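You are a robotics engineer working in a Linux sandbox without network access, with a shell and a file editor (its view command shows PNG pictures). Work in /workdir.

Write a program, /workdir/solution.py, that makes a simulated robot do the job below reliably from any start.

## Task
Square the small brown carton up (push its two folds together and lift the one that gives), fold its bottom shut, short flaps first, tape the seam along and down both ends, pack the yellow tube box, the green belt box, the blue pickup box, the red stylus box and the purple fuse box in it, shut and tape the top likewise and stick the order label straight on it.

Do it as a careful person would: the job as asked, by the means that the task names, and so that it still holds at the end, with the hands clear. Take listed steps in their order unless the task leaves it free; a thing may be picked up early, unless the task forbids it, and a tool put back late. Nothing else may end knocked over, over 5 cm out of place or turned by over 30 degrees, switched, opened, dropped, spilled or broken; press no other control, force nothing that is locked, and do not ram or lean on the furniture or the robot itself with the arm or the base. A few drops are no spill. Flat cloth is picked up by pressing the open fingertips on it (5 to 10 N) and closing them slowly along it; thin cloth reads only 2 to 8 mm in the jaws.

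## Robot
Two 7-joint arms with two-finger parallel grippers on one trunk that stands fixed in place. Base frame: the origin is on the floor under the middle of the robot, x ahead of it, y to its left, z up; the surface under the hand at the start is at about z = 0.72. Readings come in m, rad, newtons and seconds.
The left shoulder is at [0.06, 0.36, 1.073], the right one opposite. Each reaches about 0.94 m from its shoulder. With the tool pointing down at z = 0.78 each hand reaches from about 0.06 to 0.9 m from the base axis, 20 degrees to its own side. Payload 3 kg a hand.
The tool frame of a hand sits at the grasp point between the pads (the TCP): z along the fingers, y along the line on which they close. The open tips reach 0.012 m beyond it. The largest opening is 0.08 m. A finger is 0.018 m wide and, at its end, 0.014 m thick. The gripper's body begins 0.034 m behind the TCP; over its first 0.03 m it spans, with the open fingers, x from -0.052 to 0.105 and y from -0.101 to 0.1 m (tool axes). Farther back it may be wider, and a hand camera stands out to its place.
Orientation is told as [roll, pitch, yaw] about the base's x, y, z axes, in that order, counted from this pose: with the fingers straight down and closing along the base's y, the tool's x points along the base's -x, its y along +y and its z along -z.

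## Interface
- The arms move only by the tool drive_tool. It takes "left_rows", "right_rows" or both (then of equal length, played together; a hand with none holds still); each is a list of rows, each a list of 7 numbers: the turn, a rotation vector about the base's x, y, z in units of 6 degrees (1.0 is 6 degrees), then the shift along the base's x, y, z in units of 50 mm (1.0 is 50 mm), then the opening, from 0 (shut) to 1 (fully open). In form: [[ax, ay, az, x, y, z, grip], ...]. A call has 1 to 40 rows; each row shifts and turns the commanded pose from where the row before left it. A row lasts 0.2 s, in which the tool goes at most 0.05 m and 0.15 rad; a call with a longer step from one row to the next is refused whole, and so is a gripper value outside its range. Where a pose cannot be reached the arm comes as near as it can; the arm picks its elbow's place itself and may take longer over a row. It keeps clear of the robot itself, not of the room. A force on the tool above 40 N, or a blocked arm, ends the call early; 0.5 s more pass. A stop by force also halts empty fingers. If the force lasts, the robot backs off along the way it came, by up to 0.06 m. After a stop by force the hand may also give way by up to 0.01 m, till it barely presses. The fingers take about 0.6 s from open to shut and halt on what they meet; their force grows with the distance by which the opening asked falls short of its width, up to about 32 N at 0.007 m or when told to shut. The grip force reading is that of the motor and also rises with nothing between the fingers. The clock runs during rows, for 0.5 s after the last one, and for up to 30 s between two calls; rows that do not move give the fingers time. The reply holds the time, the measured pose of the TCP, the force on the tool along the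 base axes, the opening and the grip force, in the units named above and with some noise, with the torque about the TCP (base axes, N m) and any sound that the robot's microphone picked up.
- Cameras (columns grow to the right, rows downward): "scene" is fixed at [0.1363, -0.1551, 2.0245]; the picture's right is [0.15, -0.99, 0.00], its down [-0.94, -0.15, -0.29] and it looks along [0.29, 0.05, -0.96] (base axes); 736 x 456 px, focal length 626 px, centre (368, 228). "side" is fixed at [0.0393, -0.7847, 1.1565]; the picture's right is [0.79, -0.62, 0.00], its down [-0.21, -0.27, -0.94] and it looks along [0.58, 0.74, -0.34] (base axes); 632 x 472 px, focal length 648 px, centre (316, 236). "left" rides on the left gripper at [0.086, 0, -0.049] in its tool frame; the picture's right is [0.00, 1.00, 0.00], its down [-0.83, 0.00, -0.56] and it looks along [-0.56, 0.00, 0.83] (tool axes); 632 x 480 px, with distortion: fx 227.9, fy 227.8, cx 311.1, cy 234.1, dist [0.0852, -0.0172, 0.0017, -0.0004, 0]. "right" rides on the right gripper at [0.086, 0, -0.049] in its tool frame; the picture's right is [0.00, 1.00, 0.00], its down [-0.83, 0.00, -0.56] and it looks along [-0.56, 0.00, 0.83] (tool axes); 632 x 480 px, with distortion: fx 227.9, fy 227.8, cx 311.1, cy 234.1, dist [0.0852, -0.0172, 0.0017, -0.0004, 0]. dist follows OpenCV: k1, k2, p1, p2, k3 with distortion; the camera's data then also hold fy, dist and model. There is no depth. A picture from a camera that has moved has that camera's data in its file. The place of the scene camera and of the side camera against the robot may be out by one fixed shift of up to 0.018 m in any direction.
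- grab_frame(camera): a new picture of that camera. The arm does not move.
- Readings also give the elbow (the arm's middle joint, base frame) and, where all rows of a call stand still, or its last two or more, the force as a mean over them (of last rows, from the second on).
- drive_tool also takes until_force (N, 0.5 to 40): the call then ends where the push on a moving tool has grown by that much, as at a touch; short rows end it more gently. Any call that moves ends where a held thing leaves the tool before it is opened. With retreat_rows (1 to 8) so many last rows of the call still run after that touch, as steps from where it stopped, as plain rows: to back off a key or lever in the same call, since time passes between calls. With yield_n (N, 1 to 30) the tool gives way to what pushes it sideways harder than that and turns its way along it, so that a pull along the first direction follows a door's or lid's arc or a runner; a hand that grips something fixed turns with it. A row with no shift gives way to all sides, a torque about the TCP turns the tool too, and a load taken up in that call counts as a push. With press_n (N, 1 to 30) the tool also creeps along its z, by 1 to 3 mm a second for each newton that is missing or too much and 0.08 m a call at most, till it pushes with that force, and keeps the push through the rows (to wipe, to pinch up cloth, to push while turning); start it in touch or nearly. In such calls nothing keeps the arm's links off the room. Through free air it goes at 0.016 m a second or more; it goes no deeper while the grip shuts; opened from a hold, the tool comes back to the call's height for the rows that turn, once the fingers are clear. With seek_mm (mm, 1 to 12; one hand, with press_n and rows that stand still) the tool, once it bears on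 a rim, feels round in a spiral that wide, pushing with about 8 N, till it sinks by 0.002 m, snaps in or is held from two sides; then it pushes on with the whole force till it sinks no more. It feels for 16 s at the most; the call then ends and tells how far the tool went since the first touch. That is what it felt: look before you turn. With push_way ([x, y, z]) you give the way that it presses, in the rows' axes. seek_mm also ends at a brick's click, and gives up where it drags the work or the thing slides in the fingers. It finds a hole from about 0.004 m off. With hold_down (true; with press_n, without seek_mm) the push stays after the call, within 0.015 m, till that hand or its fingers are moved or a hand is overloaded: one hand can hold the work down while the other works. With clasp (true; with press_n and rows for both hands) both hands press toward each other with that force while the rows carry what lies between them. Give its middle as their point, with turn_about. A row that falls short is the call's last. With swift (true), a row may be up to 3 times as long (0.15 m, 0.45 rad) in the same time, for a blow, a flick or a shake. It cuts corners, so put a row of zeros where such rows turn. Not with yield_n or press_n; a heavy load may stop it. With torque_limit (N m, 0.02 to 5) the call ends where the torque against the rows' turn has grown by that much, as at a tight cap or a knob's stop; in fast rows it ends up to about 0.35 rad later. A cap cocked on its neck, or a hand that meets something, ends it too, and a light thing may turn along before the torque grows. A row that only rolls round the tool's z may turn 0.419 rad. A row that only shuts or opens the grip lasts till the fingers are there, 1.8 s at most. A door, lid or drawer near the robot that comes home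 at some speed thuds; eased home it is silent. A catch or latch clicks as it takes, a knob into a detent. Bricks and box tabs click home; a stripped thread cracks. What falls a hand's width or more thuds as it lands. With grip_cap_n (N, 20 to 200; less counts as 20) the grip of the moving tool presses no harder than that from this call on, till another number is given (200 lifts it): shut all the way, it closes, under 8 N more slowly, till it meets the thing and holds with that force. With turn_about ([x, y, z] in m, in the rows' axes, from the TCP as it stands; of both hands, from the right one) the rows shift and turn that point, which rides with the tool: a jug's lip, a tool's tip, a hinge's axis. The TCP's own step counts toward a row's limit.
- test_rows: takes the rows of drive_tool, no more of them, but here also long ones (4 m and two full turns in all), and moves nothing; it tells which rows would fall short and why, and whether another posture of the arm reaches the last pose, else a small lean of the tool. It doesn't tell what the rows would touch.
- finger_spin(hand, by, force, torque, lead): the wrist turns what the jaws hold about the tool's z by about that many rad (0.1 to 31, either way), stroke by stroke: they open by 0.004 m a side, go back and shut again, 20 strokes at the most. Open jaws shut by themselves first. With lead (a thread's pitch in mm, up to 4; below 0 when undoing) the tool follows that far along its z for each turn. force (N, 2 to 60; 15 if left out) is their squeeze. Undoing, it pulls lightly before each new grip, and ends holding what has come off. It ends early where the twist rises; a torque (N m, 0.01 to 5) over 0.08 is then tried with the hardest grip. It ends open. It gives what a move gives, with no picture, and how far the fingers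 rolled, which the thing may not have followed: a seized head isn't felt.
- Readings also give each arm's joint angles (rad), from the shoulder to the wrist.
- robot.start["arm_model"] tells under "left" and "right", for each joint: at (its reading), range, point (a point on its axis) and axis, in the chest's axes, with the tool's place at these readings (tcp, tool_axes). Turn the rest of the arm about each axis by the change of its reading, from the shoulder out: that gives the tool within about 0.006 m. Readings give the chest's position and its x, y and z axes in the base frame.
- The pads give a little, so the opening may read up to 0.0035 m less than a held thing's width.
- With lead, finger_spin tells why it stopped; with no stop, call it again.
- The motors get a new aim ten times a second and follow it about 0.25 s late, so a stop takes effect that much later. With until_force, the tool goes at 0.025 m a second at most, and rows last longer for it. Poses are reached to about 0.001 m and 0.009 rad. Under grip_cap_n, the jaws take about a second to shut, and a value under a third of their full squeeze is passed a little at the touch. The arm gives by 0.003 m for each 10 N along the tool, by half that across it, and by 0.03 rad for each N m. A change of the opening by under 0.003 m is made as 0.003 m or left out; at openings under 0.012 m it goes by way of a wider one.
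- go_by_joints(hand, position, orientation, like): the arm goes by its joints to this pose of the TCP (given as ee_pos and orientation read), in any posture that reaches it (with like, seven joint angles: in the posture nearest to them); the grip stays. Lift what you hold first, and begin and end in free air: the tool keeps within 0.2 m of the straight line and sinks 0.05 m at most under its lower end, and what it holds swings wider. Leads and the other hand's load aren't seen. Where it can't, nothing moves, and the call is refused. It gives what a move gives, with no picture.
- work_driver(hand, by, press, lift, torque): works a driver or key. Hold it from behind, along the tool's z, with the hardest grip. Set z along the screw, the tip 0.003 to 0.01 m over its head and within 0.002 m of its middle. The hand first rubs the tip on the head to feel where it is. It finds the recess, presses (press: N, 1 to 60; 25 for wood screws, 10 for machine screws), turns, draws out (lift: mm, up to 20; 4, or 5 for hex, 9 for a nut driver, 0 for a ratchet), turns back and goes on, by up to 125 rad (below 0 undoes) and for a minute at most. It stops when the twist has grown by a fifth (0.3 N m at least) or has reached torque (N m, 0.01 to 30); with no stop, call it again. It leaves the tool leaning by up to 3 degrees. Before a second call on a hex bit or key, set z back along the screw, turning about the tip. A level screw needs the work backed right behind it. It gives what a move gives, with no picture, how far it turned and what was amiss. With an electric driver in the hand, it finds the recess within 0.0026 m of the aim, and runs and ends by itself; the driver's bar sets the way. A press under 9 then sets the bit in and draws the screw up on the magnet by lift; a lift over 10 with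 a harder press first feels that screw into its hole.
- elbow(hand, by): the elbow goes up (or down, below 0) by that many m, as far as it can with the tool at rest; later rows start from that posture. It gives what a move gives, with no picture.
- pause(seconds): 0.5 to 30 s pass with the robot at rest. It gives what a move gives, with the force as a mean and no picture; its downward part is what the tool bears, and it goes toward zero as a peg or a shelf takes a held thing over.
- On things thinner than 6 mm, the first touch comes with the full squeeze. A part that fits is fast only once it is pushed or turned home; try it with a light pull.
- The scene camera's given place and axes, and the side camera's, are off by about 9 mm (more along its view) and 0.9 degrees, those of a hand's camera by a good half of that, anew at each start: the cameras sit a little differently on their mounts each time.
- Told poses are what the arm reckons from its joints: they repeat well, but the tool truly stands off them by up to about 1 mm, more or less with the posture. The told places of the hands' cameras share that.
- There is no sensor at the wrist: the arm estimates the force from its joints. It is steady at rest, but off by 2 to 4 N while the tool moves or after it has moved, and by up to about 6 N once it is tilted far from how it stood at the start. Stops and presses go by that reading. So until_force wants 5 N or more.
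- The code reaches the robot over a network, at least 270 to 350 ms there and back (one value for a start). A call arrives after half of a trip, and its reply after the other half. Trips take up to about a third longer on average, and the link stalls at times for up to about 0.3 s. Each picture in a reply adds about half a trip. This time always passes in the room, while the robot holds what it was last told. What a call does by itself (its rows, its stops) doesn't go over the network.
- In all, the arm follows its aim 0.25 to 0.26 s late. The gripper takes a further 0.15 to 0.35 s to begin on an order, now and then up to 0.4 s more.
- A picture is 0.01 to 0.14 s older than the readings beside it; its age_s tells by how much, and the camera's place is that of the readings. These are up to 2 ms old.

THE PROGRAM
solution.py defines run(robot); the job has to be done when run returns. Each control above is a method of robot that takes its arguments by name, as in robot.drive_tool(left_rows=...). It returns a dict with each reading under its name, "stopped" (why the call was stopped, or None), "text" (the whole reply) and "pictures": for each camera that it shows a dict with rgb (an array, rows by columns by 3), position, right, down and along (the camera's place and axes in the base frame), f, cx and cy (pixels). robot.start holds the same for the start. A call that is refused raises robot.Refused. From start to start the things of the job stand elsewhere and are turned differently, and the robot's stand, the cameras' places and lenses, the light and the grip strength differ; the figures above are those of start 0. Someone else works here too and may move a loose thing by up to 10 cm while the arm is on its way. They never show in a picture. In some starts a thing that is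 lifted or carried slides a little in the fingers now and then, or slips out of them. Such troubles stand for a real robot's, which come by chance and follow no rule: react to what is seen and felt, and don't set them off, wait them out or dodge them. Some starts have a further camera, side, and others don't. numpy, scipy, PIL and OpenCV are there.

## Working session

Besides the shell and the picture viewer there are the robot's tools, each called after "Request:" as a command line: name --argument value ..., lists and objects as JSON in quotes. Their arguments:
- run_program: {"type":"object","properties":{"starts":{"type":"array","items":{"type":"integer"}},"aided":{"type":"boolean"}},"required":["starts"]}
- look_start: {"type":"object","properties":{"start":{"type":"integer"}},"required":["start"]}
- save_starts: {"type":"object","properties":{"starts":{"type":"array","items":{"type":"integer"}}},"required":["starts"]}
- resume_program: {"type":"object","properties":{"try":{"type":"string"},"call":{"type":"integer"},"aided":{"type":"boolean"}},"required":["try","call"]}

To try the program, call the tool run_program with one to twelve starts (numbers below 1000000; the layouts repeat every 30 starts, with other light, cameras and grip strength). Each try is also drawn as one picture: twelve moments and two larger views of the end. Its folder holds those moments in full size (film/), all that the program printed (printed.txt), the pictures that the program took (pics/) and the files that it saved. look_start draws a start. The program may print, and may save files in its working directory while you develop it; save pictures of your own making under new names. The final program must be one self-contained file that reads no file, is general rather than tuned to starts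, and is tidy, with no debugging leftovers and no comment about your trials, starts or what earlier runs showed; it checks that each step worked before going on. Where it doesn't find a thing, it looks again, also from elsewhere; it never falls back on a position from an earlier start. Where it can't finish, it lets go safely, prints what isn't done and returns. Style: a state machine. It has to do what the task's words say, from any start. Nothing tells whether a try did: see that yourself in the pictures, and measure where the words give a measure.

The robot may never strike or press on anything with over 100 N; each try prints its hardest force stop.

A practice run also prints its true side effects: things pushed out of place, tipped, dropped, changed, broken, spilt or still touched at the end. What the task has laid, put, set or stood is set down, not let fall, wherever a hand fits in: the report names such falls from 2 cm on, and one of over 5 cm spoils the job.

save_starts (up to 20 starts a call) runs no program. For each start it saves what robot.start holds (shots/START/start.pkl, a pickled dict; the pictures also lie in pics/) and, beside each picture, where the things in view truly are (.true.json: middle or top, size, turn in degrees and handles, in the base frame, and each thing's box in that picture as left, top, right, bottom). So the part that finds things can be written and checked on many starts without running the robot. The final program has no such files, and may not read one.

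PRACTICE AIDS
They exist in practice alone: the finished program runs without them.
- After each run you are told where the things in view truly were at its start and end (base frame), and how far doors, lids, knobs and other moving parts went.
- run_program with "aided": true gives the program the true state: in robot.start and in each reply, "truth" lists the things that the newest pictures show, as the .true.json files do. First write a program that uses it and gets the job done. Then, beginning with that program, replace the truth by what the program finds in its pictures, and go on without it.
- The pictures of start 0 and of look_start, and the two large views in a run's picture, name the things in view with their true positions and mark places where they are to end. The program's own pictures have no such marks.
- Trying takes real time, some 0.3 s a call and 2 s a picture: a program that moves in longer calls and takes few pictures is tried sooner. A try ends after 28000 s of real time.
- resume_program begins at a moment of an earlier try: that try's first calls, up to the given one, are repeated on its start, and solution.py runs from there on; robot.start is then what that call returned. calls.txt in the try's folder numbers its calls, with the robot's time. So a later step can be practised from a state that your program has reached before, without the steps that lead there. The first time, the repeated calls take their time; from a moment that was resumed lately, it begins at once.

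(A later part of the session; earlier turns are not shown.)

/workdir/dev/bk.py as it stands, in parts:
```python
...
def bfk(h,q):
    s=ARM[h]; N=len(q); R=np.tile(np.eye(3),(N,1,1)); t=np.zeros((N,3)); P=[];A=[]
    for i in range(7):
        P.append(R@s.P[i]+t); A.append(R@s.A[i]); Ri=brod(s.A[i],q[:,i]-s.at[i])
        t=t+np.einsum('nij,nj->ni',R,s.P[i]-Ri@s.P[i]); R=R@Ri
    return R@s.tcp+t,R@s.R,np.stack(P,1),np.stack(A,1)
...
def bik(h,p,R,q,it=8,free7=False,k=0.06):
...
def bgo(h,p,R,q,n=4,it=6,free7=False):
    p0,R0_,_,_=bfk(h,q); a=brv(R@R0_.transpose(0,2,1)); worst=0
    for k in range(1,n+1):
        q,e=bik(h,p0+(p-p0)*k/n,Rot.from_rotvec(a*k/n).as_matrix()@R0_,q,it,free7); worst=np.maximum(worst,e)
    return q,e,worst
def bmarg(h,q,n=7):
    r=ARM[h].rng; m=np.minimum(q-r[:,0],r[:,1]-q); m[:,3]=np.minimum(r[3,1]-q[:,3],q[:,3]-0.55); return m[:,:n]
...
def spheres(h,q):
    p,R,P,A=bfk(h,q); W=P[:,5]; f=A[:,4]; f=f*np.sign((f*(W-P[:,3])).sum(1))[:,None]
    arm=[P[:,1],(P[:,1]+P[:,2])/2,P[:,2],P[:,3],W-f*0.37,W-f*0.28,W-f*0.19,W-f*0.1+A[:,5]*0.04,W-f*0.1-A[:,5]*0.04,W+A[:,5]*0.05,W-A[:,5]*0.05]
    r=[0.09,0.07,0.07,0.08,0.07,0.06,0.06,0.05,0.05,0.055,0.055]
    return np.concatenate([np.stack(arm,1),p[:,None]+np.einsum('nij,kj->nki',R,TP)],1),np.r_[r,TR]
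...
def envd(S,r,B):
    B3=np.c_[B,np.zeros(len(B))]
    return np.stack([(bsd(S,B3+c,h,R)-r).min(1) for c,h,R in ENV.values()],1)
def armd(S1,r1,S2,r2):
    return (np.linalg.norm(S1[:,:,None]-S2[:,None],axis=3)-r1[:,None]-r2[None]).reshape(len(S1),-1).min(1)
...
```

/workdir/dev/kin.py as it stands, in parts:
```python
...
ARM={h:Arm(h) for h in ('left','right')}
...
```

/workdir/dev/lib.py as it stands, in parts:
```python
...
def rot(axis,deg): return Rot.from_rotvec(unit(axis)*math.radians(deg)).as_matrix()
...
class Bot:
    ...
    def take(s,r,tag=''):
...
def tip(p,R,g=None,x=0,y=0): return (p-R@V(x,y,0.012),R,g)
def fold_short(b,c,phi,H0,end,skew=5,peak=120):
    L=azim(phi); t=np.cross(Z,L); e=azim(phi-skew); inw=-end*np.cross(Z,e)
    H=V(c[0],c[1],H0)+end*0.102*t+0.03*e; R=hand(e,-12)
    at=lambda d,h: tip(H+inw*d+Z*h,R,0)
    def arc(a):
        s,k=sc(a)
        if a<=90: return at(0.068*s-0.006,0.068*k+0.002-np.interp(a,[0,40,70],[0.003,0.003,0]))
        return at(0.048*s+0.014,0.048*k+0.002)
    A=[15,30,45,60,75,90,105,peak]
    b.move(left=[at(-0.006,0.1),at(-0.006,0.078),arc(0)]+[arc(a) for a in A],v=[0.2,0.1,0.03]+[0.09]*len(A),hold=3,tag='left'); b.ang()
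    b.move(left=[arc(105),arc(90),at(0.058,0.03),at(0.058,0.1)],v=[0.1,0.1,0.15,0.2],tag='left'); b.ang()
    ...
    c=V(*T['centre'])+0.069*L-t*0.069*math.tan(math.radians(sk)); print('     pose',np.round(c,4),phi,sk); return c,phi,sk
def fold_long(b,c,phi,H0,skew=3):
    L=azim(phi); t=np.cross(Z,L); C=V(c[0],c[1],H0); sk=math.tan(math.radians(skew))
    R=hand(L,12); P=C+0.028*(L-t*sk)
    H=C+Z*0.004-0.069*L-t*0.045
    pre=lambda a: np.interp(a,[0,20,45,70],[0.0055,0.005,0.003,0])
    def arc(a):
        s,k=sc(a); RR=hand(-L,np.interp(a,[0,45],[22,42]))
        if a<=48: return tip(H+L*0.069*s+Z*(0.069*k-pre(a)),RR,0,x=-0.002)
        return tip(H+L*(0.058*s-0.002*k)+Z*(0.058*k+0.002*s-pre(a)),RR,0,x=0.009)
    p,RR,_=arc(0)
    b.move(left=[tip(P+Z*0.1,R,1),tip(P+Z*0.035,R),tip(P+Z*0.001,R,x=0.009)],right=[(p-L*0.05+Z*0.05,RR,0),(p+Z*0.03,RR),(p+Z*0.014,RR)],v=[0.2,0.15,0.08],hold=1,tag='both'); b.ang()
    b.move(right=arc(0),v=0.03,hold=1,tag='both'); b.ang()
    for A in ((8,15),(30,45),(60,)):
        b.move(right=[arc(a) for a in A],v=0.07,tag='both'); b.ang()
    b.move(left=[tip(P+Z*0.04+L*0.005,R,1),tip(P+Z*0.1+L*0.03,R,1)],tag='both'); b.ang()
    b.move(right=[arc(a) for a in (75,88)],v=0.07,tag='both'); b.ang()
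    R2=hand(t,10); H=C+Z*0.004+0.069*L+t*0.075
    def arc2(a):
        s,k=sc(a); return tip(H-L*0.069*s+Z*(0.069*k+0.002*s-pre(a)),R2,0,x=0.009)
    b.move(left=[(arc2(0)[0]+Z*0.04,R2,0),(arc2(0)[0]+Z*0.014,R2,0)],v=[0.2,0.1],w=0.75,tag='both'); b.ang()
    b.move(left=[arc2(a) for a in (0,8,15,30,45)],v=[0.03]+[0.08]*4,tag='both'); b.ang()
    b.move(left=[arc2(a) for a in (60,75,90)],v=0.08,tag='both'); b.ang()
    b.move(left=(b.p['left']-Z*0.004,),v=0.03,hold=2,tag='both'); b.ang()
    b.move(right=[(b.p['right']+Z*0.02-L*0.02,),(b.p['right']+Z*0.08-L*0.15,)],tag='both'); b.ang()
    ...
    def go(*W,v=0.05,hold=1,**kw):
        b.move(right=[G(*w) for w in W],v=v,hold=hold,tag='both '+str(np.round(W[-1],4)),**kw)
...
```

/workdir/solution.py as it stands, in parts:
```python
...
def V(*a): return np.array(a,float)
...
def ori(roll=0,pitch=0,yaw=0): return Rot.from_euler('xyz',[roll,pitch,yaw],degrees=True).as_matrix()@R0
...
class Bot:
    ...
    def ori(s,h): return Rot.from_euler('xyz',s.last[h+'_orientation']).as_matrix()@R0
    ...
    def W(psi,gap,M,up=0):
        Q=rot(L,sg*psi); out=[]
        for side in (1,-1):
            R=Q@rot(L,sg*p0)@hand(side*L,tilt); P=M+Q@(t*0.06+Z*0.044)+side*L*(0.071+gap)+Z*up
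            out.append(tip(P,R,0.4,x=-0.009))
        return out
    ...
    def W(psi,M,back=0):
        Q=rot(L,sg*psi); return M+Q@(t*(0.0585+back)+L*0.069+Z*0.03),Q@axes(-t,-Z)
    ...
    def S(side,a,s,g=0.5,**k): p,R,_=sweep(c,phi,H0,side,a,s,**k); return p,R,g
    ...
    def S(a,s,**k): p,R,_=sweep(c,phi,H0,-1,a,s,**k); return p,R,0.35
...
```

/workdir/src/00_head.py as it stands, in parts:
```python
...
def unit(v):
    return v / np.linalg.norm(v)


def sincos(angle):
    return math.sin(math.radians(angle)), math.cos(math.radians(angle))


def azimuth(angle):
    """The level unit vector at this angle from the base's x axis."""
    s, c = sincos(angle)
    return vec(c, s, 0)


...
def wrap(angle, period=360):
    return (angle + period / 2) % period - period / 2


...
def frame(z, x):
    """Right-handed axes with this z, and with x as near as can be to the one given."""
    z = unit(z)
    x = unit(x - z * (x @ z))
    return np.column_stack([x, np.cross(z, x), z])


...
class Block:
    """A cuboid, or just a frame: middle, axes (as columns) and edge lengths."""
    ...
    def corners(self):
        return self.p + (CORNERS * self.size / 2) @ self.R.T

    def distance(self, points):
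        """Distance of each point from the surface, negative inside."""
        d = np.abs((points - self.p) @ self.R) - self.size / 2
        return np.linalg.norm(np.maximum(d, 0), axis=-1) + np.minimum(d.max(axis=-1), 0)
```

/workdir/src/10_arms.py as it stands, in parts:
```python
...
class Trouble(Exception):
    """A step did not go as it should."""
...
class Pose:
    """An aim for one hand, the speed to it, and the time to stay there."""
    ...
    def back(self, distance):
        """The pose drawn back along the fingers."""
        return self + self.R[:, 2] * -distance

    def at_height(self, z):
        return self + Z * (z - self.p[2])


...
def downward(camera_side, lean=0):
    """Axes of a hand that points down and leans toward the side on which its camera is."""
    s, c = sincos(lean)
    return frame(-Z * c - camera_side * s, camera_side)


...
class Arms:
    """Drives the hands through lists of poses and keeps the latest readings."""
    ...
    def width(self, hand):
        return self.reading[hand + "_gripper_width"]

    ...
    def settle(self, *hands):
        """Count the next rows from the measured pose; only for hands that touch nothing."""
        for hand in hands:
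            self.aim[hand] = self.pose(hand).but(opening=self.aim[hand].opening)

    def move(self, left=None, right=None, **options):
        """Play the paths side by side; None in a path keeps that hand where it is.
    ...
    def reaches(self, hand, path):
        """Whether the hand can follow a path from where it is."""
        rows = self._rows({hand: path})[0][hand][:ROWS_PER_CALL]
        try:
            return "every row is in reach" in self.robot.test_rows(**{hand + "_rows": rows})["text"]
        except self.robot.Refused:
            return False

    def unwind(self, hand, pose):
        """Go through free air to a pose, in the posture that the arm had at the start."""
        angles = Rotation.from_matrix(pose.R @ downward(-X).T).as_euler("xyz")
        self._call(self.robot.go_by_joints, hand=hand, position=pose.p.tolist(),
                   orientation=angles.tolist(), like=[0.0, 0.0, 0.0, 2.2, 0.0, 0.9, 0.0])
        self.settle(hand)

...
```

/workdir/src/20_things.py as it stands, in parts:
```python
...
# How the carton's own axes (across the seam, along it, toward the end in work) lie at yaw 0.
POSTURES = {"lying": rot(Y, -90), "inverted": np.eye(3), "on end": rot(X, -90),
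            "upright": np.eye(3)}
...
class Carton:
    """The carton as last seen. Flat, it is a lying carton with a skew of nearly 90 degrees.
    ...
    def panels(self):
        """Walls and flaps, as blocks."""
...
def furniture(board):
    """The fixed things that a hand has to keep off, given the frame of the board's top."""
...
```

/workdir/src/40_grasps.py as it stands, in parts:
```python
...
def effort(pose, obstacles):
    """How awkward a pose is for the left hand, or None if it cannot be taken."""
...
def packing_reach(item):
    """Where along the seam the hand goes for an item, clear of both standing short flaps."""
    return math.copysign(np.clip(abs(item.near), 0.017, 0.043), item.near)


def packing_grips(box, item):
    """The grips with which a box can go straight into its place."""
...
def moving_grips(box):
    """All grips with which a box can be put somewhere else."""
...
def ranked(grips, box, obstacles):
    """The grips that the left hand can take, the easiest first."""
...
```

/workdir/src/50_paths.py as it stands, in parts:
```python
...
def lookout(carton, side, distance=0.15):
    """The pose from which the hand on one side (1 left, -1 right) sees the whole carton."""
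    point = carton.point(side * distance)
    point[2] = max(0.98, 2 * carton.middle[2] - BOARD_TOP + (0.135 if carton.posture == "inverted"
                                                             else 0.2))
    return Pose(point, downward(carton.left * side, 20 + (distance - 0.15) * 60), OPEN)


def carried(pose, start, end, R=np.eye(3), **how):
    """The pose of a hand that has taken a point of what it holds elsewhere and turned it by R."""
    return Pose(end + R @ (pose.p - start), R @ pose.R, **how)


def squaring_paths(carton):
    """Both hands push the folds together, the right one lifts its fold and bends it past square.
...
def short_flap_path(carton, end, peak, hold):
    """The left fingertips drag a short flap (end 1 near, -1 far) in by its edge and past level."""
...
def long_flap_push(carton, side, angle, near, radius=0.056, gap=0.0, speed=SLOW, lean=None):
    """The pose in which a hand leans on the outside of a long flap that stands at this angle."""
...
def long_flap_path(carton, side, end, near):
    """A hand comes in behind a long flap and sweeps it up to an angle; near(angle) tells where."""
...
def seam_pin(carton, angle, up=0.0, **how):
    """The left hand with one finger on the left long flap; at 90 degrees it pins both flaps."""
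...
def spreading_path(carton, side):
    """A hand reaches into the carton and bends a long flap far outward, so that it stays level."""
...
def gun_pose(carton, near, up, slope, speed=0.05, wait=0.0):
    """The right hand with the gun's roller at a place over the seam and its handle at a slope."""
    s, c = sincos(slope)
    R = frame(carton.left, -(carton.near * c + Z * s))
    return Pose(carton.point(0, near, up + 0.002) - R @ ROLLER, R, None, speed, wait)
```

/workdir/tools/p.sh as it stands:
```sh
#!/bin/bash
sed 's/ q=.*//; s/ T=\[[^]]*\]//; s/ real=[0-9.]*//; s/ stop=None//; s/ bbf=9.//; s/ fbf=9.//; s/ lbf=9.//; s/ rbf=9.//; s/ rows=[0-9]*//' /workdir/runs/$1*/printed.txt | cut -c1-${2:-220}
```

```bash
cd /workdir/src && cat > 60_job.py <<'E'
# ----------------------------------------------------------------------------------------- job

STEPS = ("square the carton up", "fold its bottom shut", "tape its bottom", "pack the boxes",
         "fold its top shut", "tape its top", "stick the label on")
TRIES = {"assess": 60, "pack": 12, "clear": 10, "fold_short": 7, "fold_long": 6, "tape": 5}
OTHER_TRIES = 4


class Job:
    """The state machine: each state is a method that returns the name of the next one."""

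    def __init__(self, robot):
        self.arms, self.eyes = Arms(robot), Eyes(robot)
        self.board = self.carton = None
        self.boxes = {}         # where the boxes outside the carton were last seen
        self.packed = []
        self.done = set()
        self.gun_home = None    # set while the right hand holds the gun

    def run(self):
        state, visits = "survey", Counter()
        while state != "finished":
            visits[state] += 1
            if visits[state] > TRIES.get(state, OTHER_TRIES):
                print(f"Giving up: '{state}' did not succeed.")
                break
            try:
                state = getattr(self, state)()
            except Trouble as trouble:
                print(f"In '{state}': {trouble}")
                self.withdraw()
                state = "assess" if self.carton else "survey"
        missing = [step for step in STEPS if step not in self.done]
        if missing:
            self.withdraw()
            print("Not done: " + "; ".join(missing) + ".")
        else:
            print("The carton is packed, taped and labelled.")

    # Looking

    def survey(self):
        """Find the board, calibrate the hand cameras on it, and find the carton and the boxes."""
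        arms, eyes = self.arms, self.eyes
        arms.move([Pose(vec(0.44, 0.14, 1.06), downward(-X), OPEN)],
                  [Pose(vec(0.44, -0.32, 1.06), downward(-X), OPEN)])
        views = eyes.look(*HANDS)
        board = eyes.find_board(views)
        if board is None:
            raise Trouble("the board is not in sight")
        middle = Carton("lying", *board.point(-0.02, 0.04, 0)[:2], 0, 88)
        arms.move([lookout(middle, 1)], [lookout(middle, -1)])
        views += eyes.look(*HANDS)
        arms.move([Pose(board.point(-0.06, 0.25, 0.24), downward(-X), OPEN)],
                  [Pose(board.point(-0.09, -0.19, 0.25), downward(-X), OPEN)])
        views += eyes.look(*HANDS)
        arms.settle(*HANDS)
        self.board, self.carton = eyes.calibrate(views, board)
        if self.carton is None:
            raise Trouble("the carton is not in sight")
        for name in ITEMS:
            self.boxes[name] = eyes.find_box(views, name, self.board)
        return self.next_step()

    def assess(self):
        """Look at the carton from both sides and choose what to do with it."""
        self.arms.move([lookout(self.carton, 1)], [lookout(self.carton, -1)])
        self.arms.settle(*HANDS)
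        self.see_carton(*HANDS)
        return self.next_step()

    def see_carton(self, *cameras):
        views = self.eyes.look(*cameras)
        carton = self.eyes.find_carton(views, self.carton, self.board)
        if carton is None:
            raise Trouble("the carton is not in sight")
        self.carton = carton
        return views

    def next_step(self):
        carton = self.carton
        short, long = carton.flaps[:2], carton.flaps[2:]
        if carton.posture == "lying":
            if any(box and self.in_the_way(box) for box in self.boxes.values()):
                return "clear"
            if abs(carton.skew) > 14:
                return "square"
            self.done.add(STEPS[0])
            return "stand"
        if carton.posture == "on end":
            return "set_upright"
        upright = carton.posture == "upright"
        if min(long) > 80:
            if STEPS[5 if upright else 2] not in self.done:
                return "inspect_tape"
            return "label" if upright else "tip_over"
        if upright and len(self.packed) < len(ITEMS):
            return "spread" if max(long) > -60 else "pack"
        return "fold_short" if min(short) < 50 else "fold_long"

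    def withdraw(self):
        """Let go safely and take both hands up."""
        arms = self.arms
        for attempt in (self.return_gun, lambda: self.raise_hand("left"),
                        lambda: self.raise_hand("right")):
            try:
                attempt()
            except Trouble as trouble:
                print(f"While withdrawing: {trouble}")
        arms.settle(*HANDS)

    def raise_hand(self, hand):
        pose = self.arms.aim[hand]
        free = pose.but(opening=min(OPEN, self.arms.width(hand) + 0.01), wait=0.2)
        clear = free.back(0.05).but(speed=SLOW, wait=0)
        above = clear.at_height(max(1.05, clear.p[2])).but(speed=FAST)
        self.arms.move(**{hand: [free, clear, above, above.but(R=downward(-X))]}, grip_cap_n=200)

    # Erecting

    def workplace(self, posture):
        """The carton at the place on the board where both arms get at it best."""
        x, y = self.board.p[:2]
        left = np.interp(x - 0.4 * y, [0.64, 0.74], [0.025, 0.09])
        yaw = np.interp(x, [0.46, 0.56, 0.66], [115, 105, 92])
        return Carton(posture, *self.board.point(-0.04, left, 0)[:2], yaw)

    def square(self):
        left, right = squaring_paths(self.carton)
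        self.arms.move(left[:3], right[:3])
        self.arms.move(left[3:], right[3:])
        shift = self.carton.left * WIDTH * (0.29 - sincos(self.carton.skew)[0] / 2 - 0.045)
        self.carton = replace(self.carton, x=self.carton.x + shift[0], y=self.carton.y + shift[1],
                              skew=5.0)
        return "assess"

    def pinch(self, path, **right):
        """Follow a path with the left hand and shut it on a flap."""
        self.arms.move(path + [path[-1].but(opening=SHUT, wait=0.4)], **right)
        if not 0.0015 < self.arms.width("left") < 0.006:
            raise Trouble("the flap is not between the fingers")

    def stand(self):
        """Take the lying carton by its upper bottom flap and stand it on its head."""
        carton, goal = self.carton, self.workplace("inverted")
        start, R = carton.middle, carton.R
        s, c = sincos(carton.skew)
        grasp = Pose(start + R @ vec(WIDTH / 2 * c + CARD / 2, -WIDTH / 2 * s, HEIGHT / 2 + 0.048),
                     frame(-R[:, 2], R[:, 1]), 0.048)
        over = Pose(grasp.p + vec(-0.07, 0, 0.1), rot(R[:, 1], 45) @ grasp.R, 0.048)
        self.pinch([over, grasp.back(0.05), grasp.but(speed=0.08)],
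                   right=[lookout(goal, -1, 0.3)])

        def held(pitch, share, z, **how):
            Q = rot(Z, (goal.yaw - carton.yaw) * share) @ rot(R[:, 1], pitch)
            place = start + (goal.middle - start) * min(1, pitch / 90)
            return carried(grasp, start, vec(place[0], place[1], z), Q, **how)

        low = goal.middle[2]
        down = held(90, 1, low, speed=GENTLE)
        self.arms.move([held(0, 0, start[2] + 0.04, speed=SLOW), held(20, 0.05, 0.88),
                        held(45, 0.15, 0.89), held(70, 0.3, 0.88), held(90, 0.45, 0.868),
                        held(90, 1, 0.865), held(90, 1, low + 0.012, speed=SLOW), down,
                        down.but(opening=0.032, wait=0.2), (down + Z * 0.07).but(speed=0.15)])
        self.carton = replace(goal, skew=carton.skew)
        return "assess"

    def tip_over(self):
        """Tilt the taped carton away, pinch the flap that rises, and lay the carton on its end."""
        arms, carton, tilt = self.arms, self.carton, 29
        left, near = carton.left, carton.near
        foot = vec(carton.x, carton.y, BOARD_TOP)
        edge, Q = foot - near * 0.099, rot(left, tilt)

        def pressing(angle, press, **how):
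            point = edge + rot(left, angle) @ (near * 0.028 + Z * (0.157 - press))
            R = rot(left, max(0, angle - 8)) @ downward(near)
            return tip(point, R, 0.048, x=FINGER_EDGE, **how)

        grasp = Pose(edge + Q @ near * 0.196 + left * LONG_HINGE - near * 0.028 - Z * 0.011,
                     frame(-near, Z), 0.032)
        over = Pose(grasp.p + near * 0.06 + Z * 0.15, rot(left, 45) @ grasp.R, 0.032)
        arms.move([Pose(over.p + Z * 0.07 + left * 0.05, downward(azimuth(carton.yaw - 45))), over,
                   grasp.back(0.11) + Z * 0.02, grasp.back(0.11)],
                  [None, lookout(carton, -1).but(R=downward(near)), pressing(0, -0.06)])
        arms.move(right=[pressing(0, -0.012, speed=0.08), pressing(0, 0.003, speed=GENTLE, wait=0.2)]
                  + [pressing(angle, 0.003, speed=0.06) for angle in (3, 6, 10, 15, 20, 25, tilt)])
        self.pinch([grasp.back(0.04).but(speed=0.15), grasp.but(speed=0.06)])
        goal = self.workplace("on end")
        start = edge + Q @ (foot + Z * 0.0785 - edge)
        end = goal.middle + goal.near * 0.0335

        def held(angle, place, **how):
            share = (angle - tilt) / (90 - tilt)
            R = rot(Z, wrap(goal.yaw - carton.yaw) * share) @ rot(left, angle - tilt)
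            return carried(grasp, start, place, R, **how)

        down = held(90, end, speed=GENTLE)
        arms.move([None, None, held(tilt, start + Z * 0.02), held(60, end + Z * 0.055),
                   held(90, end + Z * 0.03), held(90, end + Z * 0.012), down,
                   down.but(opening=0.032, wait=0.2), down.back(0.06).but(speed=0.15)],
                  [pressing(tilt, -0.05), lookout(carton, -1, 0.3)])
        self.carton = replace(goal, skew=-carton.skew)
        return "set_upright"

    def set_upright(self):
        """Pinch a top flap of the carton that lies on its end and stand it on its bottom."""
        carton, goal = self.carton, self.workplace("upright")
        left, near = carton.left, carton.near
        start, end = carton.middle + near * 0.0335, goal.middle + Z * 0.0335
        grasp = Pose(start + near * 0.063 + left * LONG_HINGE + Z * 0.019,
                     rot(left, 10) @ frame(-near, Z), 0.048)

        def held(angle, place, **how):
            R = rot(Z, wrap(goal.yaw - carton.yaw) * angle / 90) @ rot(left, angle)
            return carried(grasp, start, place, R, **how)

        self.pinch([carried(grasp.back(0.065), start, start + Z * 0.06, rot(left, 20),
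                            opening=0.048), grasp.back(0.055), grasp.but(speed=0.08)])
        down = held(90, end, speed=GENTLE)
        self.arms.move([held(0, start + Z * 0.04), held(45, (start + end) / 2 + Z * 0.063),
                        held(90, end + Z * 0.055), held(90, end + Z * 0.012), down,
                        down.but(opening=0.024, wait=0.2), down.back(0.1).but(speed=0.15)])
        self.carton = replace(goal, skew=carton.skew)
        return "assess"

    # Flaps

    def fold_short(self):
        carton = self.carton
        peak, hold = (106, 3.0) if carton.posture == "upright" else (120, 1.0)
        away = [lookout(carton, -1, 0.28)]
        for end, angle in ((-1, carton.flaps[1]), (1, carton.flaps[0])):
            if angle < 50:
                self.arms.move(short_flap_path(carton, end, peak, hold), away)
                away = None
        self.carton = replace(carton, flaps=(62, 62) + carton.flaps[2:])
        return "assess"

    def fold_long(self):
        """Sweep the long flaps over the short ones, one hand always holding down what is shut."""
        arms, carton = self.arms, self.carton
        left, R = carton.left, downward(carton.left, 12)
        hold = tip(carton.point(0.03, 0, 0.001 - SHORT_DROP), R, OPEN, x=FINGER_EDGE, speed=0.08)
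        arms.move([(hold + Z * 0.1).but(speed=FAST), (hold + Z * 0.04).but(speed=0.15), hold],
                  long_flap_path(carton, -1, 58,
                                 lambda angle: np.interp(angle, [-70, -20, 30], [0.05, 0, -0.048])))
        shut = [long_flap_push(carton, -1, angle, -0.048, 0.052) for angle in (72, 86)]
        shut.append(long_flap_push(carton, -1, 90, -0.048, 0.052, -0.004, GENTLE))
        arms.move([(hold + Z * 0.04 + left * 0.005).but(speed=FAST),
                   (hold + Z * 0.1 + left * 0.06).but(speed=FAST)], [None, None] + shut)
        path = []
        if carton.flaps[2] < -15:
            path = long_flap_path(carton, 1, 60, lambda angle: -0.03)
            path.append(long_flap_push(carton, 1, 30, -0.03, gap=0.02, speed=FAST))
        path += [Pose(carton.point(0.17, 0.05, 0.13), downward(azimuth(carton.yaw + 45), 5), OPEN),
                 seam_pin(carton, -25, 0.06) + left * 0.02, seam_pin(carton, -25, 0.04),
                 seam_pin(carton, -25, 0.004, speed=SLOW)]
        path += [seam_pin(carton, angle, speed=SLOW) for angle in (0, 20, 40, 60, 75, 87)]
        arms.move(path + [seam_pin(carton, 90, -0.005, speed=GENTLE)])
        lifted = (shut[-1] + Z * 0.03 - left * 0.005).but(speed=SLOW)
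        arms.move(right=[lifted, (lifted + Z * 0.09 - left * 0.12).but(speed=FAST),
                         lookout(carton, -1, 0.2)])
        arms.settle("right")
        self.carton = replace(carton, flaps=(90, 90, 90, 90))
        self.see_carton("right")
        if min(self.carton.flaps[2:]) < 80:
            raise Trouble("the long flaps are not shut")
        self.done.add(STEPS[4 if carton.posture == "upright" else 1])
        return "tape"

    def spread(self):
        carton = self.carton
        self.arms.move(spreading_path(carton, 1), spreading_path(carton, -1))
        self.carton = replace(carton, flaps=carton.flaps[:2] + (-85, -85))
        return "assess"

    # Tape

    def take_gun(self):
        arms = self.arms
        arms.move(right=[Pose(self.board.point(-0.03, -0.3, 0.22), downward(-X), OPEN)])
        arms.settle("right")
        gun = self.eyes.find_gun(self.eyes.look("right"), self.board)
        if gun is None:
            raise Trouble("the tape gun is not in sight")
        grasp = Pose(gun.p, gun.R @ downward(-X), 0.044)
        arms.move(right=[grasp + Z * 0.1, grasp + Z * 0.02, grasp.but(speed=0.04),
                         grasp.but(opening=SHUT, wait=0.4)])
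        if abs(arms.width("right") - 0.022) > 0.004:
            raise Trouble("the gun's handle is not between the fingers")
        self.gun_home = grasp.but(opening=None)

    def return_gun(self):
        if self.gun_home is None:
            return
        home, self.gun_home = self.gun_home, None
        down = (home + Z * 0.0015).but(speed=GENTLE, wait=0.2)
        self.arms.move(right=[home.at_height(1.0), home + Z * 0.016, down, down.but(opening=0.044),
                              home + Z * 0.2])
        self.arms.unwind("right", Pose(home.p + vec(-0.04, 0.04, 0.28), downward(-X)))

    def tape(self):
        """Run the gun up the far end, along the seam and down the near end, and cut the tape."""
        arms, carton = self.arms, self.carton
        self.take_gun()

        def at(*place, **how):
            return gun_pose(carton, *place, **how)

        beside = at(0, 0.05, 90, speed=FAST) + carton.left * -0.22
        beside = beside.at_height(max(1.0, beside.p[2]))
        arms.move(right=[self.gun_home.at_height(1.0), beside, at(-0.135, 0.04, 100, speed=FAST)])
        arms.move(right=[at(-0.135, -0.02, 100, speed=0.12), at(-0.125, -0.066, 100, speed=0.12),
                         at(-0.1088, -0.066, 100, speed=GENTLE, wait=0.6), at(-0.1088, -0.045, 100),
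                         at(-0.1092, -0.004, 100), at(-0.107, 0.005, 100), at(-0.1, 0.0095, 95),
                         at(-0.09, 0.009, 85), at(-0.05, 0.009, 85)])
        pin = arms.aim["left"]
        side = tip(carton.point(0.052, 0, 0.002), downward(carton.left, 45), OPEN, x=FINGER_EDGE)
        arms.move([(pin + Z * 0.05).but(opening=OPEN), pin + Z * 0.07 + carton.left * 0.14,
                   side + carton.left * 0.08 + Z * 0.08, None, (side + Z * 0.01).but(speed=SLOW),
                   (side + Z * -0.006).but(speed=GENTLE)],
                  [None, None, None, at(0.04, 0.009, 80, speed=SLOW)])
        arms.move(right=[at(0.095, 0.0098, 75, speed=SLOW), at(0.11, 0.0098, 70, speed=SLOW),
                         at(0.125, 0, 55, speed=SLOW), at(0.125, -0.02, 30, speed=SLOW),
                         at(0.125, -0.03, 30, speed=SLOW, wait=0.2)])
        arms.move(right=[at(0.1105, -0.03, 30, speed=GENTLE),
                         at(0.1105, -0.066, 30, speed=GENTLE, wait=0.4), at(0.115, -0.068, 45),
                         at(0.118, -0.072, 53, wait=0.6), at(0.16, -0.05, 55, speed=0.15),
                         at(0.16, 0.1, 80, speed=0.15)])
        arms.move([side + Z * 0.05 + carton.left * 0.02, lookout(carton, 1, 0.2)], [None, beside])
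        self.return_gun()
        return "inspect_tape"

    def inspect_tape(self):
        """Look at the seam and at both ends."""
        carton = self.carton
        poses = []
        for side in (1, -1):
            way = unit(carton.left * side + carton.near * side * 1.1)
            poses.append(Pose(carton.point(0, 0, 0.15) + way * 0.17, downward(way, 15), OPEN))
        self.arms.move(poses[:1], poses[1:])
        self.arms.settle(*HANDS)
        views = self.see_carton(*HANDS)
        if min(self.carton.flaps[2:]) < 80 or not self.eyes.taped(views, self.carton):
            raise Trouble("the tape does not hold")
        self.done.add(STEPS[5 if carton.posture == "upright" else 2])
        self.arms.move([lookout(carton, 1)], [lookout(carton, -1)])
        return self.next_step()

    # Boxes

    def obstacles(self, but, carton=None):
        others = [box for name, box in self.boxes.items() if box and name != but]
        return furniture(self.board) + (carton or self.carton).panels() + others

    def in_the_way(self, box):
        """Whether a box lies where the carton or the hands around it have to go."""
        edge = max(0.235, self.workplace("upright").y - self.board.p[1] + 0.15)
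        return ((box.corners() - self.board.p) @ self.board.R[:, 1]).min() < edge

    def search_box(self, name):
        """Look over the board, from one place after another, till a box is found."""
        for x, y in ((-0.06, 0.28), (0.05, 0.4), (-0.16, 0.4), (0.0, 0.1), (-0.12, -0.05)):
            self.arms.move([Pose(self.board.point(x, y, 0.3), downward(-X), OPEN)])
            self.arms.settle("left")
            box = self.eyes.find_box(self.eyes.look("left"), name, self.board)
            if box:
                self.boxes[name] = box
                return box
        raise Trouble(f"the {name} is not in sight")

    def hover(self, name, grips):
        """Go above a box with the best of some grips that the arm can take, and look at it again.

        Returns that grip, or None if there is none.
        """
        for _ in range(3):
            box = self.boxes[name] or self.search_box(name)
            for grip in ranked(grips(box), box, self.obstacles(name))[:12]:
                pose = grip.pose(box)
                above = pose.back(0.09)
                path = [above.at_height(max(above.p[2], 0.95)), above]
                if self.arms.reaches("left", path + [pose]):
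                    break
            else:
                return None
            self.arms.move(path)
            self.arms.settle("left")
            seen = self.eyes.find_box(self.eyes.look("left"), name, self.board, box)
            self.boxes[name] = seen
            if seen and np.abs(seen.corners() - box.corners()).max() < 0.012:
                return grip
            self.arms.move(path[:1])
        raise Trouble(f"the {name} is not where it was seen")

    def pick(self, name, grip):
        """Take the box under the left hand and lift it."""
        arms, box = self.arms, self.boxes[name]
        pose = grip.pose(box)
        arms.move([pose.back(grip.depth + 0.014)])
        self.boxes[name] = None
        if arms.move([pose.but(speed=GENTLE)], until_force=8):
            raise Trouble(f"the fingers met something at the {name}")
        arms.move([pose.but(opening=SHUT, wait=0.4)], grip_cap_n=20)
        if abs(arms.width("left") - grip.width(box)) > 0.006:
            raise Trouble(f"the {name} is not between the fingers")
        arms.move([Pose(pose.p + Z * 0.03, pose.R, speed=SLOW), Pose(pose.p, pose.R).at_height(0.93)])

    def put(self, pose):
        """Set the box in the left hand down, and rise from it."""
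        arms = self.arms
        arms.move([(pose + Z * 0.02).but(speed=0.15)])
        arms.move([pose.but(speed=GENTLE)], until_force=7)
        free = arms.aim["left"].but(opening=arms.width("left") + 0.01)
        arms.move([free.but(wait=0.2), free.back(0.03).but(speed=SLOW),
                   free.back(0.03).at_height(0.96)], grip_cap_n=200)

    def parking(self, name, box, grip):
        """Free places beside the work for a held box, as it would lie there, the best first."""
        later = replace(self.workplace("upright"), flaps=(0, 0, -80, -80))
        obstacles = self.obstacles(name) + later.panels()
        level = replace(grip, roll=0.0, depth=grip.depth - grip.width(box) / 2
                        * abs(sincos(grip.roll)[0]))
        places = []
        for x, y, yaw in itertools.product((-0.1, -0.04, 0.02, 0.08), (0.31, 0.46), (0, -90, 180)):
            z = box.size[2] / 2 + (0 if y < BOARD_SIZE[1] / 2 else TABLE_TOP - BOARD_TOP)
            spot = Block(self.board.point(x, y, z), rot(Z, yaw - 90 * grip.quarter_turns + 180),
                         box.size)
            gap = min(block.distance(spot.p) for block in obstacles[2:]) - max(box.size) / 2
            if gap < 0.025 or self.in_the_way(spot):
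                continue
            cost = effort(level.pose(spot), obstacles)
            if cost is not None and ranked(packing_grips(spot, ITEMS[name])
                                           or moving_grips(spot)[:1], spot, obstacles):
                places.append((cost + np.linalg.norm(spot.p - box.p), spot))
        return [(spot, level.pose(spot)) for _, spot in sorted(places, key=lambda pair: pair[0])]

    def shift_box(self, name):
        """Move a box to a place where it is out of the way and easy to take."""
        grip = self.hover(name, moving_grips)
        if grip is None:
            raise Trouble(f"there is no way to take the {name}")
        places = self.parking(name, self.boxes[name], grip)
        if not places:
            raise Trouble(f"there is no free place for the {name}")
        self.pick(name, grip)
        spot, pose = places[0]
        pose = (pose + Z * 0.001).but(opening=None)
        self.arms.move([pose.at_height(0.93)])
        self.put(pose)
        self.boxes[name] = spot

    def clear(self):
        """Move the boxes out of the space that the work needs."""
        self.arms.move(right=[lookout(self.carton, -1, 0.3).but(R=downward(-X))])
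        for name, box in self.boxes.items():
            if box and self.in_the_way(box):
                self.shift_box(name)
        return "assess"

    def pack(self):
        """Put the next box in its place in the carton."""
        arms = self.arms
        name = next(name for name in ITEMS if name not in self.packed)
        item = ITEMS[name]
        if np.linalg.norm(arms.aim["right"].p - lookout(self.carton, -1, 0.25).p) > 0.03:
            arms.move(right=[lookout(self.carton, -1, 0.25)])
        grip = self.hover(name, lambda box: packing_grips(box, item))
        if grip is None:
            self.shift_box(name)
            return "pack"

        def place(carton):
            reach = packing_reach(item)
            z = BOARD_TOP + 2 * CARD + item.base + item.size[2] + 0.001 - grip.depth + FINGER_TIP
            pose = Pose(carton.point(item.left, reach), downward(carton.near * -np.sign(reach)))
            return pose.at_height(max(z, carton.rim - 0.031))

        self.pick(name, grip)
        arms.move([place(self.carton).at_height(0.94)])
        arms.settle("left")
        self.see_carton("right", "left")
        self.put(place(self.carton))
        arms.settle("left")
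        if not self.eyes.shows_inside(self.eyes.look("left"), self.carton, name):
            raise Trouble(f"the {name} is not in the carton")
        self.packed.append(name)
        if len(self.packed) < len(ITEMS):
            return "pack"
        self.done.add(STEPS[3])
        return "assess"

    # Label

    def label(self):
        """Lay the label beside the seam with the right hand and press it on with the left."""
        arms, carton = self.arms, self.carton
        left, near = carton.left, carton.near
        arms.move(right=[Pose(self.board.point(-0.02, -0.208, 0.24), downward(-Y), OPEN)])
        arms.settle("right")
        label = self.eyes.find_label(self.eyes.look("right"), self.board)
        if label is None:
            raise Trouble("the label is not in sight")
        R = label.R @ rot(Y, 35) @ frame(X, -Y)
        grasp = tip(label.point(-0.033, 0, 0.001), R, 0.032)
        shut = grasp.but(opening=SHUT, speed=0.02)
        arms.move(right=[grasp.back(0.06) + Z * 0.05, grasp.back(0.03).but(speed=SLOW),
                         grasp.but(speed=0.05, wait=0.2)])
        arms.move(right=[shut.but(wait=0.4), shut + Z * 0.004, (shut + Z * 0.008).but(wait=0.4)])
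        middle, (s, c) = carton.point(0.036, 0, 0.002), sincos(50)
        R = frame(-near * c - Z * s, -left)

        def laying(angle, up=0.0, **how):
            sine, cosine = sincos(angle)
            return tip(middle - near * 0.045 + 0.06 * (near * cosine + Z * sine)
                       + 0.019 * (near * c + Z * s) + Z * up, R, **how)

        way = unit(left - near)
        pin = tip(middle - near * 0.028, downward(way, 35), SHUT, x=FINGER_EDGE)
        arms.move([None, None, pin + way * 0.12 + Z * 0.12, pin + way * 0.07 + Z * 0.07],
                  [(shut + vec(-0.01, 0, 0.03)).but(speed=0.06),
                   (shut + vec(-0.05, 0, 0.12)).but(speed=0.15), laying(55, 0.05), laying(55, 0.008)])
        laid = laying(2, speed=0.06, wait=0.2)
        arms.move([None] * 5 + [(pin + way * 0.005 + Z * 0.012).but(speed=SLOW),
                                (pin + Z * -0.004).but(speed=GENTLE, wait=0.2)],
                  [laying(angle, speed=0.06) for angle in (55, 40, 25, 12)] + [laid])
        free = laid.but(opening=0.01, speed=0.02, wait=0.4)
        arms.move(right=[free] + [free + near * d + Z * 0.002 for d in (0.006, 0.012, 0.025)]
                  + [(free + near * 0.04 + Z * 0.02).but(speed=0.06, wait=0),
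                     (free + near * 0.04 + Z * 0.15 - left * 0.2).but(speed=FAST, wait=0)])
        path = [pin + Z * 0.025]
        for along in (0.0, 0.03):
            press = tip(middle + near * along, downward(left), SHUT)
            path += [press + Z * 0.02, (press + Z * 0.008).but(speed=SLOW),
                     (press + Z * -0.004).but(speed=GENTLE, wait=0.4),
                     (press + Z * 0.02).but(speed=SLOW)]
        arms.move(path + [path[-1] + Z * 0.08])
        return "inspect_label"

    def inspect_label(self):
        self.arms.move([lookout(self.carton, 1)], [lookout(self.carton, -1)])
        self.arms.settle(*HANDS)
        views = self.see_carton(*HANDS)
        if not self.eyes.labelled(views, self.carton):
            raise Trouble("the label is not straight on the carton")
        self.done.add(STEPS[6])
        return "finished"


def run(robot):
    Job(robot).run()
E
cd /workdir; tools/p.sh 018 200 | grep -v '^     T' | grep -A0 ' A ' | head -20; tools/p.sh 020 200 | grep ' A '; tools/p.sh 025 260 | head -12
```

```text
     A C[0.53, -0.18, 0.735] yaw-91.0 tilt2 bbf=0 btf=0 bw=104 lbf=0 ltf=0 lw=76 rbf=-0 rtf=-0 rw=76
--
     A C[0.529, -0.177, 0.732] yaw-91.0 tilt0 bbf=0 btf=0 bw=91 lbf=0 ltf=0 lw=89 rbf=-0 rtf=-0 rw=89
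--
     A C[0.529, -0.177, 0.732] yaw-91.0 tilt0 bbf=0 btf=0 bw=56 fbf=0 lw=124 rbf=-0 rtf=-0 rw=124
--
     A C[0.529, -0.177, 0.732] yaw-91.0 tilt0 bbf=0 btf=0 bw=56 fbf=0 lbf=0 lw=124 rbf=-0 rtf=-0 rw=124
--
     A C[0.529, -0.175, 0.732] yaw-91.0 tilt0 bbf=0 btf=0 bw=45 fbf=0 lbf=0 lw=135 rbf=-0 rtf=-0 rw=135
--
     A C[0.529, -0.175, 0.732] yaw-91.0 tilt0 bbf=0 btf=0 bw=45 fbf=0 lbf=0 lw=135 rbf=-0 rtf=-0 rw=135
--
     A C[0.528, -0.179, 0.732] yaw-91.0 tilt0 bbf=0 btf=0 bw=97 fbf=0 lbf=0 lw=83 rbf=-0 rtf=-0 rw=83
--
     A C[0.528, -0.179, 0.732] yaw-91.0 tilt0 bbf=0 btf=0 bw=97 lbf=0 lw=83 rbf=-0 rtf=-0 rw=83
     A C[0.528, -0.179, 0.732] yaw-91.0 tilt0 bbf=0 btf=0 bw=60 fbf=0 lbf=0 ltf=0 lw=120 rw=120
     A C[0.528, -0.18, 0.732] yaw-91.0 tilt0 bbf=0 btf=0 bw=97 lbf=0 ltf=0 lw=83 rbf=-0 rtf=-0 rw=83
     A C[0.528, -0.18, 0.732] yaw-91.0 tilt0 bbf=0 btf=0 bw=50 fbf=0 ftf=0 lbf=0 ltf=0 lw=130 rw=130
     A C[0.528, -0.18, 0.732] yaw-91.0 tilt0 bbf=0 btf=0 bw=96 lbf=0 ltf=0 lw=84 rbf=-0 rtf=-0 rw=84
     A C[0.527, -0.18, 0.732] yaw-91.0 tilt0 bbf=0 btf=0 bw=49 fbf=0 ftf=0 lbf=-0 ltf=-0 lw=131 rw=131
     A C[0.527, -0.181, 0.732] yaw-90.0 tilt0 bbf=0 btf=0 bw=95 lbf=-0 ltf=-0 lw=85 rbf=-0 rtf=-0 rw=85
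     A C[0.527, -0.181, 0.732] yaw-90.0 tilt0 bbf=0 btf=0 bw=95 lbf=-0 ltf=-0 lw=85 rtf=-0 rw=85
     T {'name': 'small brown carton back wall', 'centre': [0.527, -0.193, 0.87], 'axis': [-1.0, 0.01, 0.0], 'pivot': [0.526, -0.293, 0.868], 'now': 95.0}
     T {'name': 'small brown carton back bottom flap', 'centre': [0.449, -0.192, 0.87], 'axis': [-0.01, -1.0, 0.0], 'pivot': [0.484, -0.192, 0.87], 'now': 0.0}
[1] left left+right t=58.4 
     l p=[0.4346, -0.1923, 0.8709] e=[-1.4 -0.3  0.9] er=[-0.1  0.1  0.1] F=[3.8, -2.5, -1.1] w=0.0484 gf=0.0
     r p=[0.5, -0.4505, 1.0489] e=[ 0.  -0.5 -1.1] er=[0.  0.1 0. ] F=[0.8, 1.2, 0.2] w=0.0 gf=21.6
     A C[0.527, -0.181, 0.732] yaw-90.0 tilt0 bbf=0 btf=0 bw=95 fbf=0 lbf=-0 lw=85 rbf=-0 rw=85
[2] left left t=61.1 
     l p=[0.4346, -0.1925, 0.8714] e=[-1.4 -0.5  1.4] er=[ 0.  -0.1  0.1] F=[4.79, -2.41, 0.69] w=0.0032 gf=31.8
     A C[0.526, -0.181, 0.733] yaw-91.0 tilt0 bbf=0 btf=0 bw=95 fbf=0 lbf=-0 lw=85 rbf=-0 rw=85
[3] pic side 
[4] left left t=63.2 
```

```bash
cd /workdir/src && python3 - <<'E'
s=open('60_job.py').read()
s=s.replace("WIDTH * (0.29 - sincos(self.carton.skew)[0] / 2 - 0.045)","WIDTH * (0.245 - sincos(self.carton.skew)[0] / 2)")
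s=s.replace("""        end = goal.middle + goal.near * 0.0335

        def held(angle, place, **how):
            share""","""        end = goal.middle

        def held(angle, place, **how):
            share""")
s=s.replace("""        self.carton = replace(goal, skew=-carton.skew)
        return "set_upright\"""","""        x, y, _ = end - goal.near * 0.0335
        self.carton = replace(goal, x=x, y=y, skew=-carton.skew)
        return "set_upright\"""")
open('60_job.py','w').write(s)
E
cat > 30_eyes.py <<'E'
class Eyes:
    def __init__(self, robot):
        self.robot = robot


E
cd /workdir; cat > build.sh <<'E'
#!/bin/bash
# build.sh [dev hook files...] -> solution.py ; prog.py is always the plain program
cd /workdir; cat src/[0-6]*.py > dev/prog.py; cat dev/prog.py "$@" > solution.py; python3 -m py_compile solution.py
E
chmod +x build.sh; ./build.sh
cat > dev/wsearch.py <<'E'
import sys, pickle
import prog as P
from bk import *
class RecArms(P.Arms):
    def __init__(s):
        s.aim={'left':P.Pose(V(0.44,0.14,1.06),ori(),0.08),'right':P.Pose(V(0.44,-0.32,1.06),ori(),0.08)}; s.W=[]; s.tag=''; s.w=0.0032
    def width(s,h): return 0.0032 if h=='left' else 0.022
    def settle(s,*h): pass
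    def unwind(s,h,pose): s.move(**{h:[pose]}); s.W[-1]=s.W[-1]+('reset',)
    def move(s,left=None,right=None,**o):
        import itertools
        for a,b in itertools.zip_longest(left or [],right or []):
            for h,x in (('left',a),('right',b)):
                if x: s.aim[h]=x.but(opening=x.opening if x.opening is not None else s.aim[h].opening)
            s.W.append((s.tag,s.aim['left'],s.aim['right']))
class E:
    def look(s,*c): return []
    def find_carton(s,v,e,b): return e
    def find_gun(s,v,b): return P.Block(b.point(0.038,-0.319,0.044),np.eye(3))
    def find_label(s,v,b): return P.Block(b.point(0.063,-0.208,0.075),np.eye(3))
    def taped(s,*a): return True
    def labelled(s,*a): return True
def record(B,dx,dy,phi):
    j=P.Job.__new__(P.Job); j.arms=RecArms(); j.eyes=E(); j.board=P.Block(V(*B,0.73),np.eye(3)); j.boxes={}; j.packed=[]; j.done=set(); j.gun_home=None
    j.workplace=lambda po: P.Carton(po,B[0]+dx,B[1]+dy,phi)
    j.carton=P.Carton('lying',B[0]-0.025,B[1]+0.016,0,5)
    def do(*names):
        for n in names: j.arms.tag=n+('T' if j.carton.posture=='upright' else ''); getattr(j,n)()
    do('assess','stand','assess','fold_short','assess','fold_long','tape','inspect_tape','tip_over','set_upright','assess','spread','assess')
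    j.arms.tag='pack'; j.arms.move(right=[P.lookout(j.carton,-1,0.25)])
    for it in list(P.ITEMS.values())[1:4]:
        r=P.packing_reach(it); p=P.Pose(j.carton.point(it.left,r),P.downward(j.carton.near*-np.sign(r)))
        j.arms.move([P.Pose(V(B[0],B[1]+0.3,0.95),P.downward(Y)),p.at_height(0.94),p.at_height(0.787),p.at_height(0.96)])
    j.packed=list(P.ITEMS)
    do('assess','fold_short','assess','fold_long','tape','inspect_tape','label','inspect_label')
    return j.arms.W
def run(C):
    WW=[record(*c) for c in C]; N=len(C); B=np.array([c[0] for c in C]); assert len({len(w) for w in WW})==1
    q={h:np.tile(ARM[h].at,(N,1)) for h in P.HANDS}; res={}
    for h,y in (('left',0.14),('right',-0.32)): q[h],_,_=bgo(h,np.tile(V(0.44,y,1.06),(N,1)),np.tile(ori(),(N,1,1)),q[h])
    home=q['right'].copy(); S={h:spheres(h,q[h]) for h in q}
    for k in range(len(WW[0])):
        tag=WW[0][k][0]; G={}; n=1
        for i,h in enumerate(P.HANDS):
            if k and WW[0][k][1+i] is WW[0][k-1][1+i]: continue
            p=np.array([w[k][1+i].p for w in WW]); R=np.array([w[k][1+i].R for w in WW])
            if len(WW[0][k])>3: q[h],_,_=bgo(h,p,R,home.copy()); continue
            p0,R0_,_,_=bfk(h,q[h]); legs=[P.Leg(h,P.Pose(p0[m],R0_[m],0),WW[m][k][1+i]) for m in range(N)]
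            sw=np.array([l.swing for l in legs]); re=np.array([l.rest for l in legs]); G[h]=(p0,R0_,p,sw,re)
            n=max(n,math.ceil(max(np.linalg.norm(p-p0,axis=1).max()/0.07,np.linalg.norm(sw+re,axis=1).max()/0.22)))
        for i in range(1,n+1):
            for h,(p0,R0_,p,sw,re) in G.items():
                f=i/n; q[h],e=bik(h,p0+(p-p0)*f,Rot.from_rotvec(sw*f).as_matrix()@Rot.from_rotvec(re*f).as_matrix()@R0_,q[h],7)
                S[h]=spheres(h,q[h]); r=res.setdefault((tag,h),dict(E=np.zeros(N),J=np.full((N,7),9.),D=np.full((N,4),9.),T=np.full(N,9.),A=np.full(N,9.)))
                r['E']=np.maximum(r['E'],e); r['J']=np.minimum(r['J'],bmarg(h,q[h])); r['D']=np.minimum(r['D'],envd(*S[h],B))
                s_,r_=S[h]; r['T']=np.minimum(r['T'],(np.hypot(s_[:,5:,0]+0.1,s_[:,5:,1])-r_[5:]).min(1))
                r['A']=np.minimum(r['A'],armd(*S['left'],*S['right']))
    return res
if __name__=='__main__':
    part=int(sys.argv[1])
    Bs=[(x,y) for x in(0.46,0.51,0.56,0.61,0.66) for y in(-0.2,-0.1,0)]
    C=[(B,dx,dy,phi) for B in Bs for dx in(-0.03,-0.055) for dy in(0.025,0.06,0.1) for phi in(80,90,100,110,120)][part::2]
    pickle.dump((C,run(C)),open(f'/tmp/ws{part}.pkl','wb'))
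E
export OMP_NUM_THREADS=1 OPENBLAS_NUM_THREADS=1; time (./k dev/wsearch.py 0 & ./k dev/wsearch.py 1; wait)
```

```text
Traceback (most recent call last):
  File "/workdir/dev/wsearch.py", line 63, in <module>
    pickle.dump((C,run(C)),open(f'/tmp/ws{part}.pkl','wb'))
                   ~~~^^^
  File "/workdir/dev/wsearch.py", line 38, in run
    WW=[record(*c) for c in C]; N=len(C); B=np.array([c[0] for c in C]); assert len({len(w) for w in WW})==1
        ~~~~~~^^^^
  File "/workdir/dev/wsearch.py", line 29, in record
    do('assess','stand','assess','fold_short','assess','fold_long','tape','inspect_tape','tip_over','set_upright','assess','spread','assess')
    ~~^^^^^^^^^^^^^^^^^^^^^^^^^^^^^^^^^^^^^^^^^^^^^^^^^^^^^^^^^^^^^^^^^^^^^^^^^^^^^^^^^^^^^^^^^^^^^^^^^^^^^^^^^^^^^^^^^^^^^^^^^^^^^^^^^^^^^^^
  File "/workdir/dev/wsearch.py", line 28, in do
    for n in names: j.arms.tag=n+('T' if j.carton.posture=='upright' else ''); getattr(j,n)()
                                                                               ~~~~~~~~~~~~^^
  File "/workdir/dev/prog.py", line 891, in fold_long
    lifted = (shut[-1] + Z * 0.03 - left * 0.005).but(speed=SLOW)
              ~~~~~~~~~~~~~~~~~~~~^~~~~~~~~~~~~~
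TypeError: unsupported operand type(s) for -: 'Pose' and 'float'
Traceback (most recent call last):
  File "/workdir/dev/wsearch.py", line 63, in <module>
    pickle.dump((C,run(C)),open(f'/tmp/ws{part}.pkl','wb'))
                   ~~~^^^
  File "/workdir/dev/wsearch.py", line 38, in run
    WW=[record(*c) for c in C]; N=len(C); B=np.array([c[0] for c in C]); assert len({len(w) for w in WW})==1
        ~~~~~~^^^^
  File "/workdir/dev/wsearch.py", line 29, in record
    do('assess','stand','assess','fold_short','assess','fold_long','tape','inspect_tape','tip_over','set_upright','assess','spread','assess')
    ~~^^^^^^^^^^^^^^^^^^^^^^^^^^^^^^^^^^^^^^^^^^^^^^^^^^^^^^^^^^^^^^^^^^^^^^^^^^^^^^^^^^^^^^^^^^^^^^^^^^^^^^^^^^^^^^^^^^^^^^^^^^^^^^^^^^^^^^^
  File "/workdir/dev/wsearch.py", line 28, in do
    for n in names: j.arms.tag=n+('T' if j.carton.posture=='upright' else ''); getattr(j,n)()
                                                                               ~~~~~~~~~~~~^^
  File "/workdir/dev/prog.py", line 891, in fold_long
    lifted = (shut[-1] + Z * 0.03 - left * 0.005).but(speed=SLOW)
              ~~~~~~~~~~~~~~~~~~~~^~~~~~~~~~~~~~
TypeError: unsupported operand type(s) for -: 'Pose' and 'float'

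real	0m0.754s
user	0m0.921s
sys	0m0.217s
```

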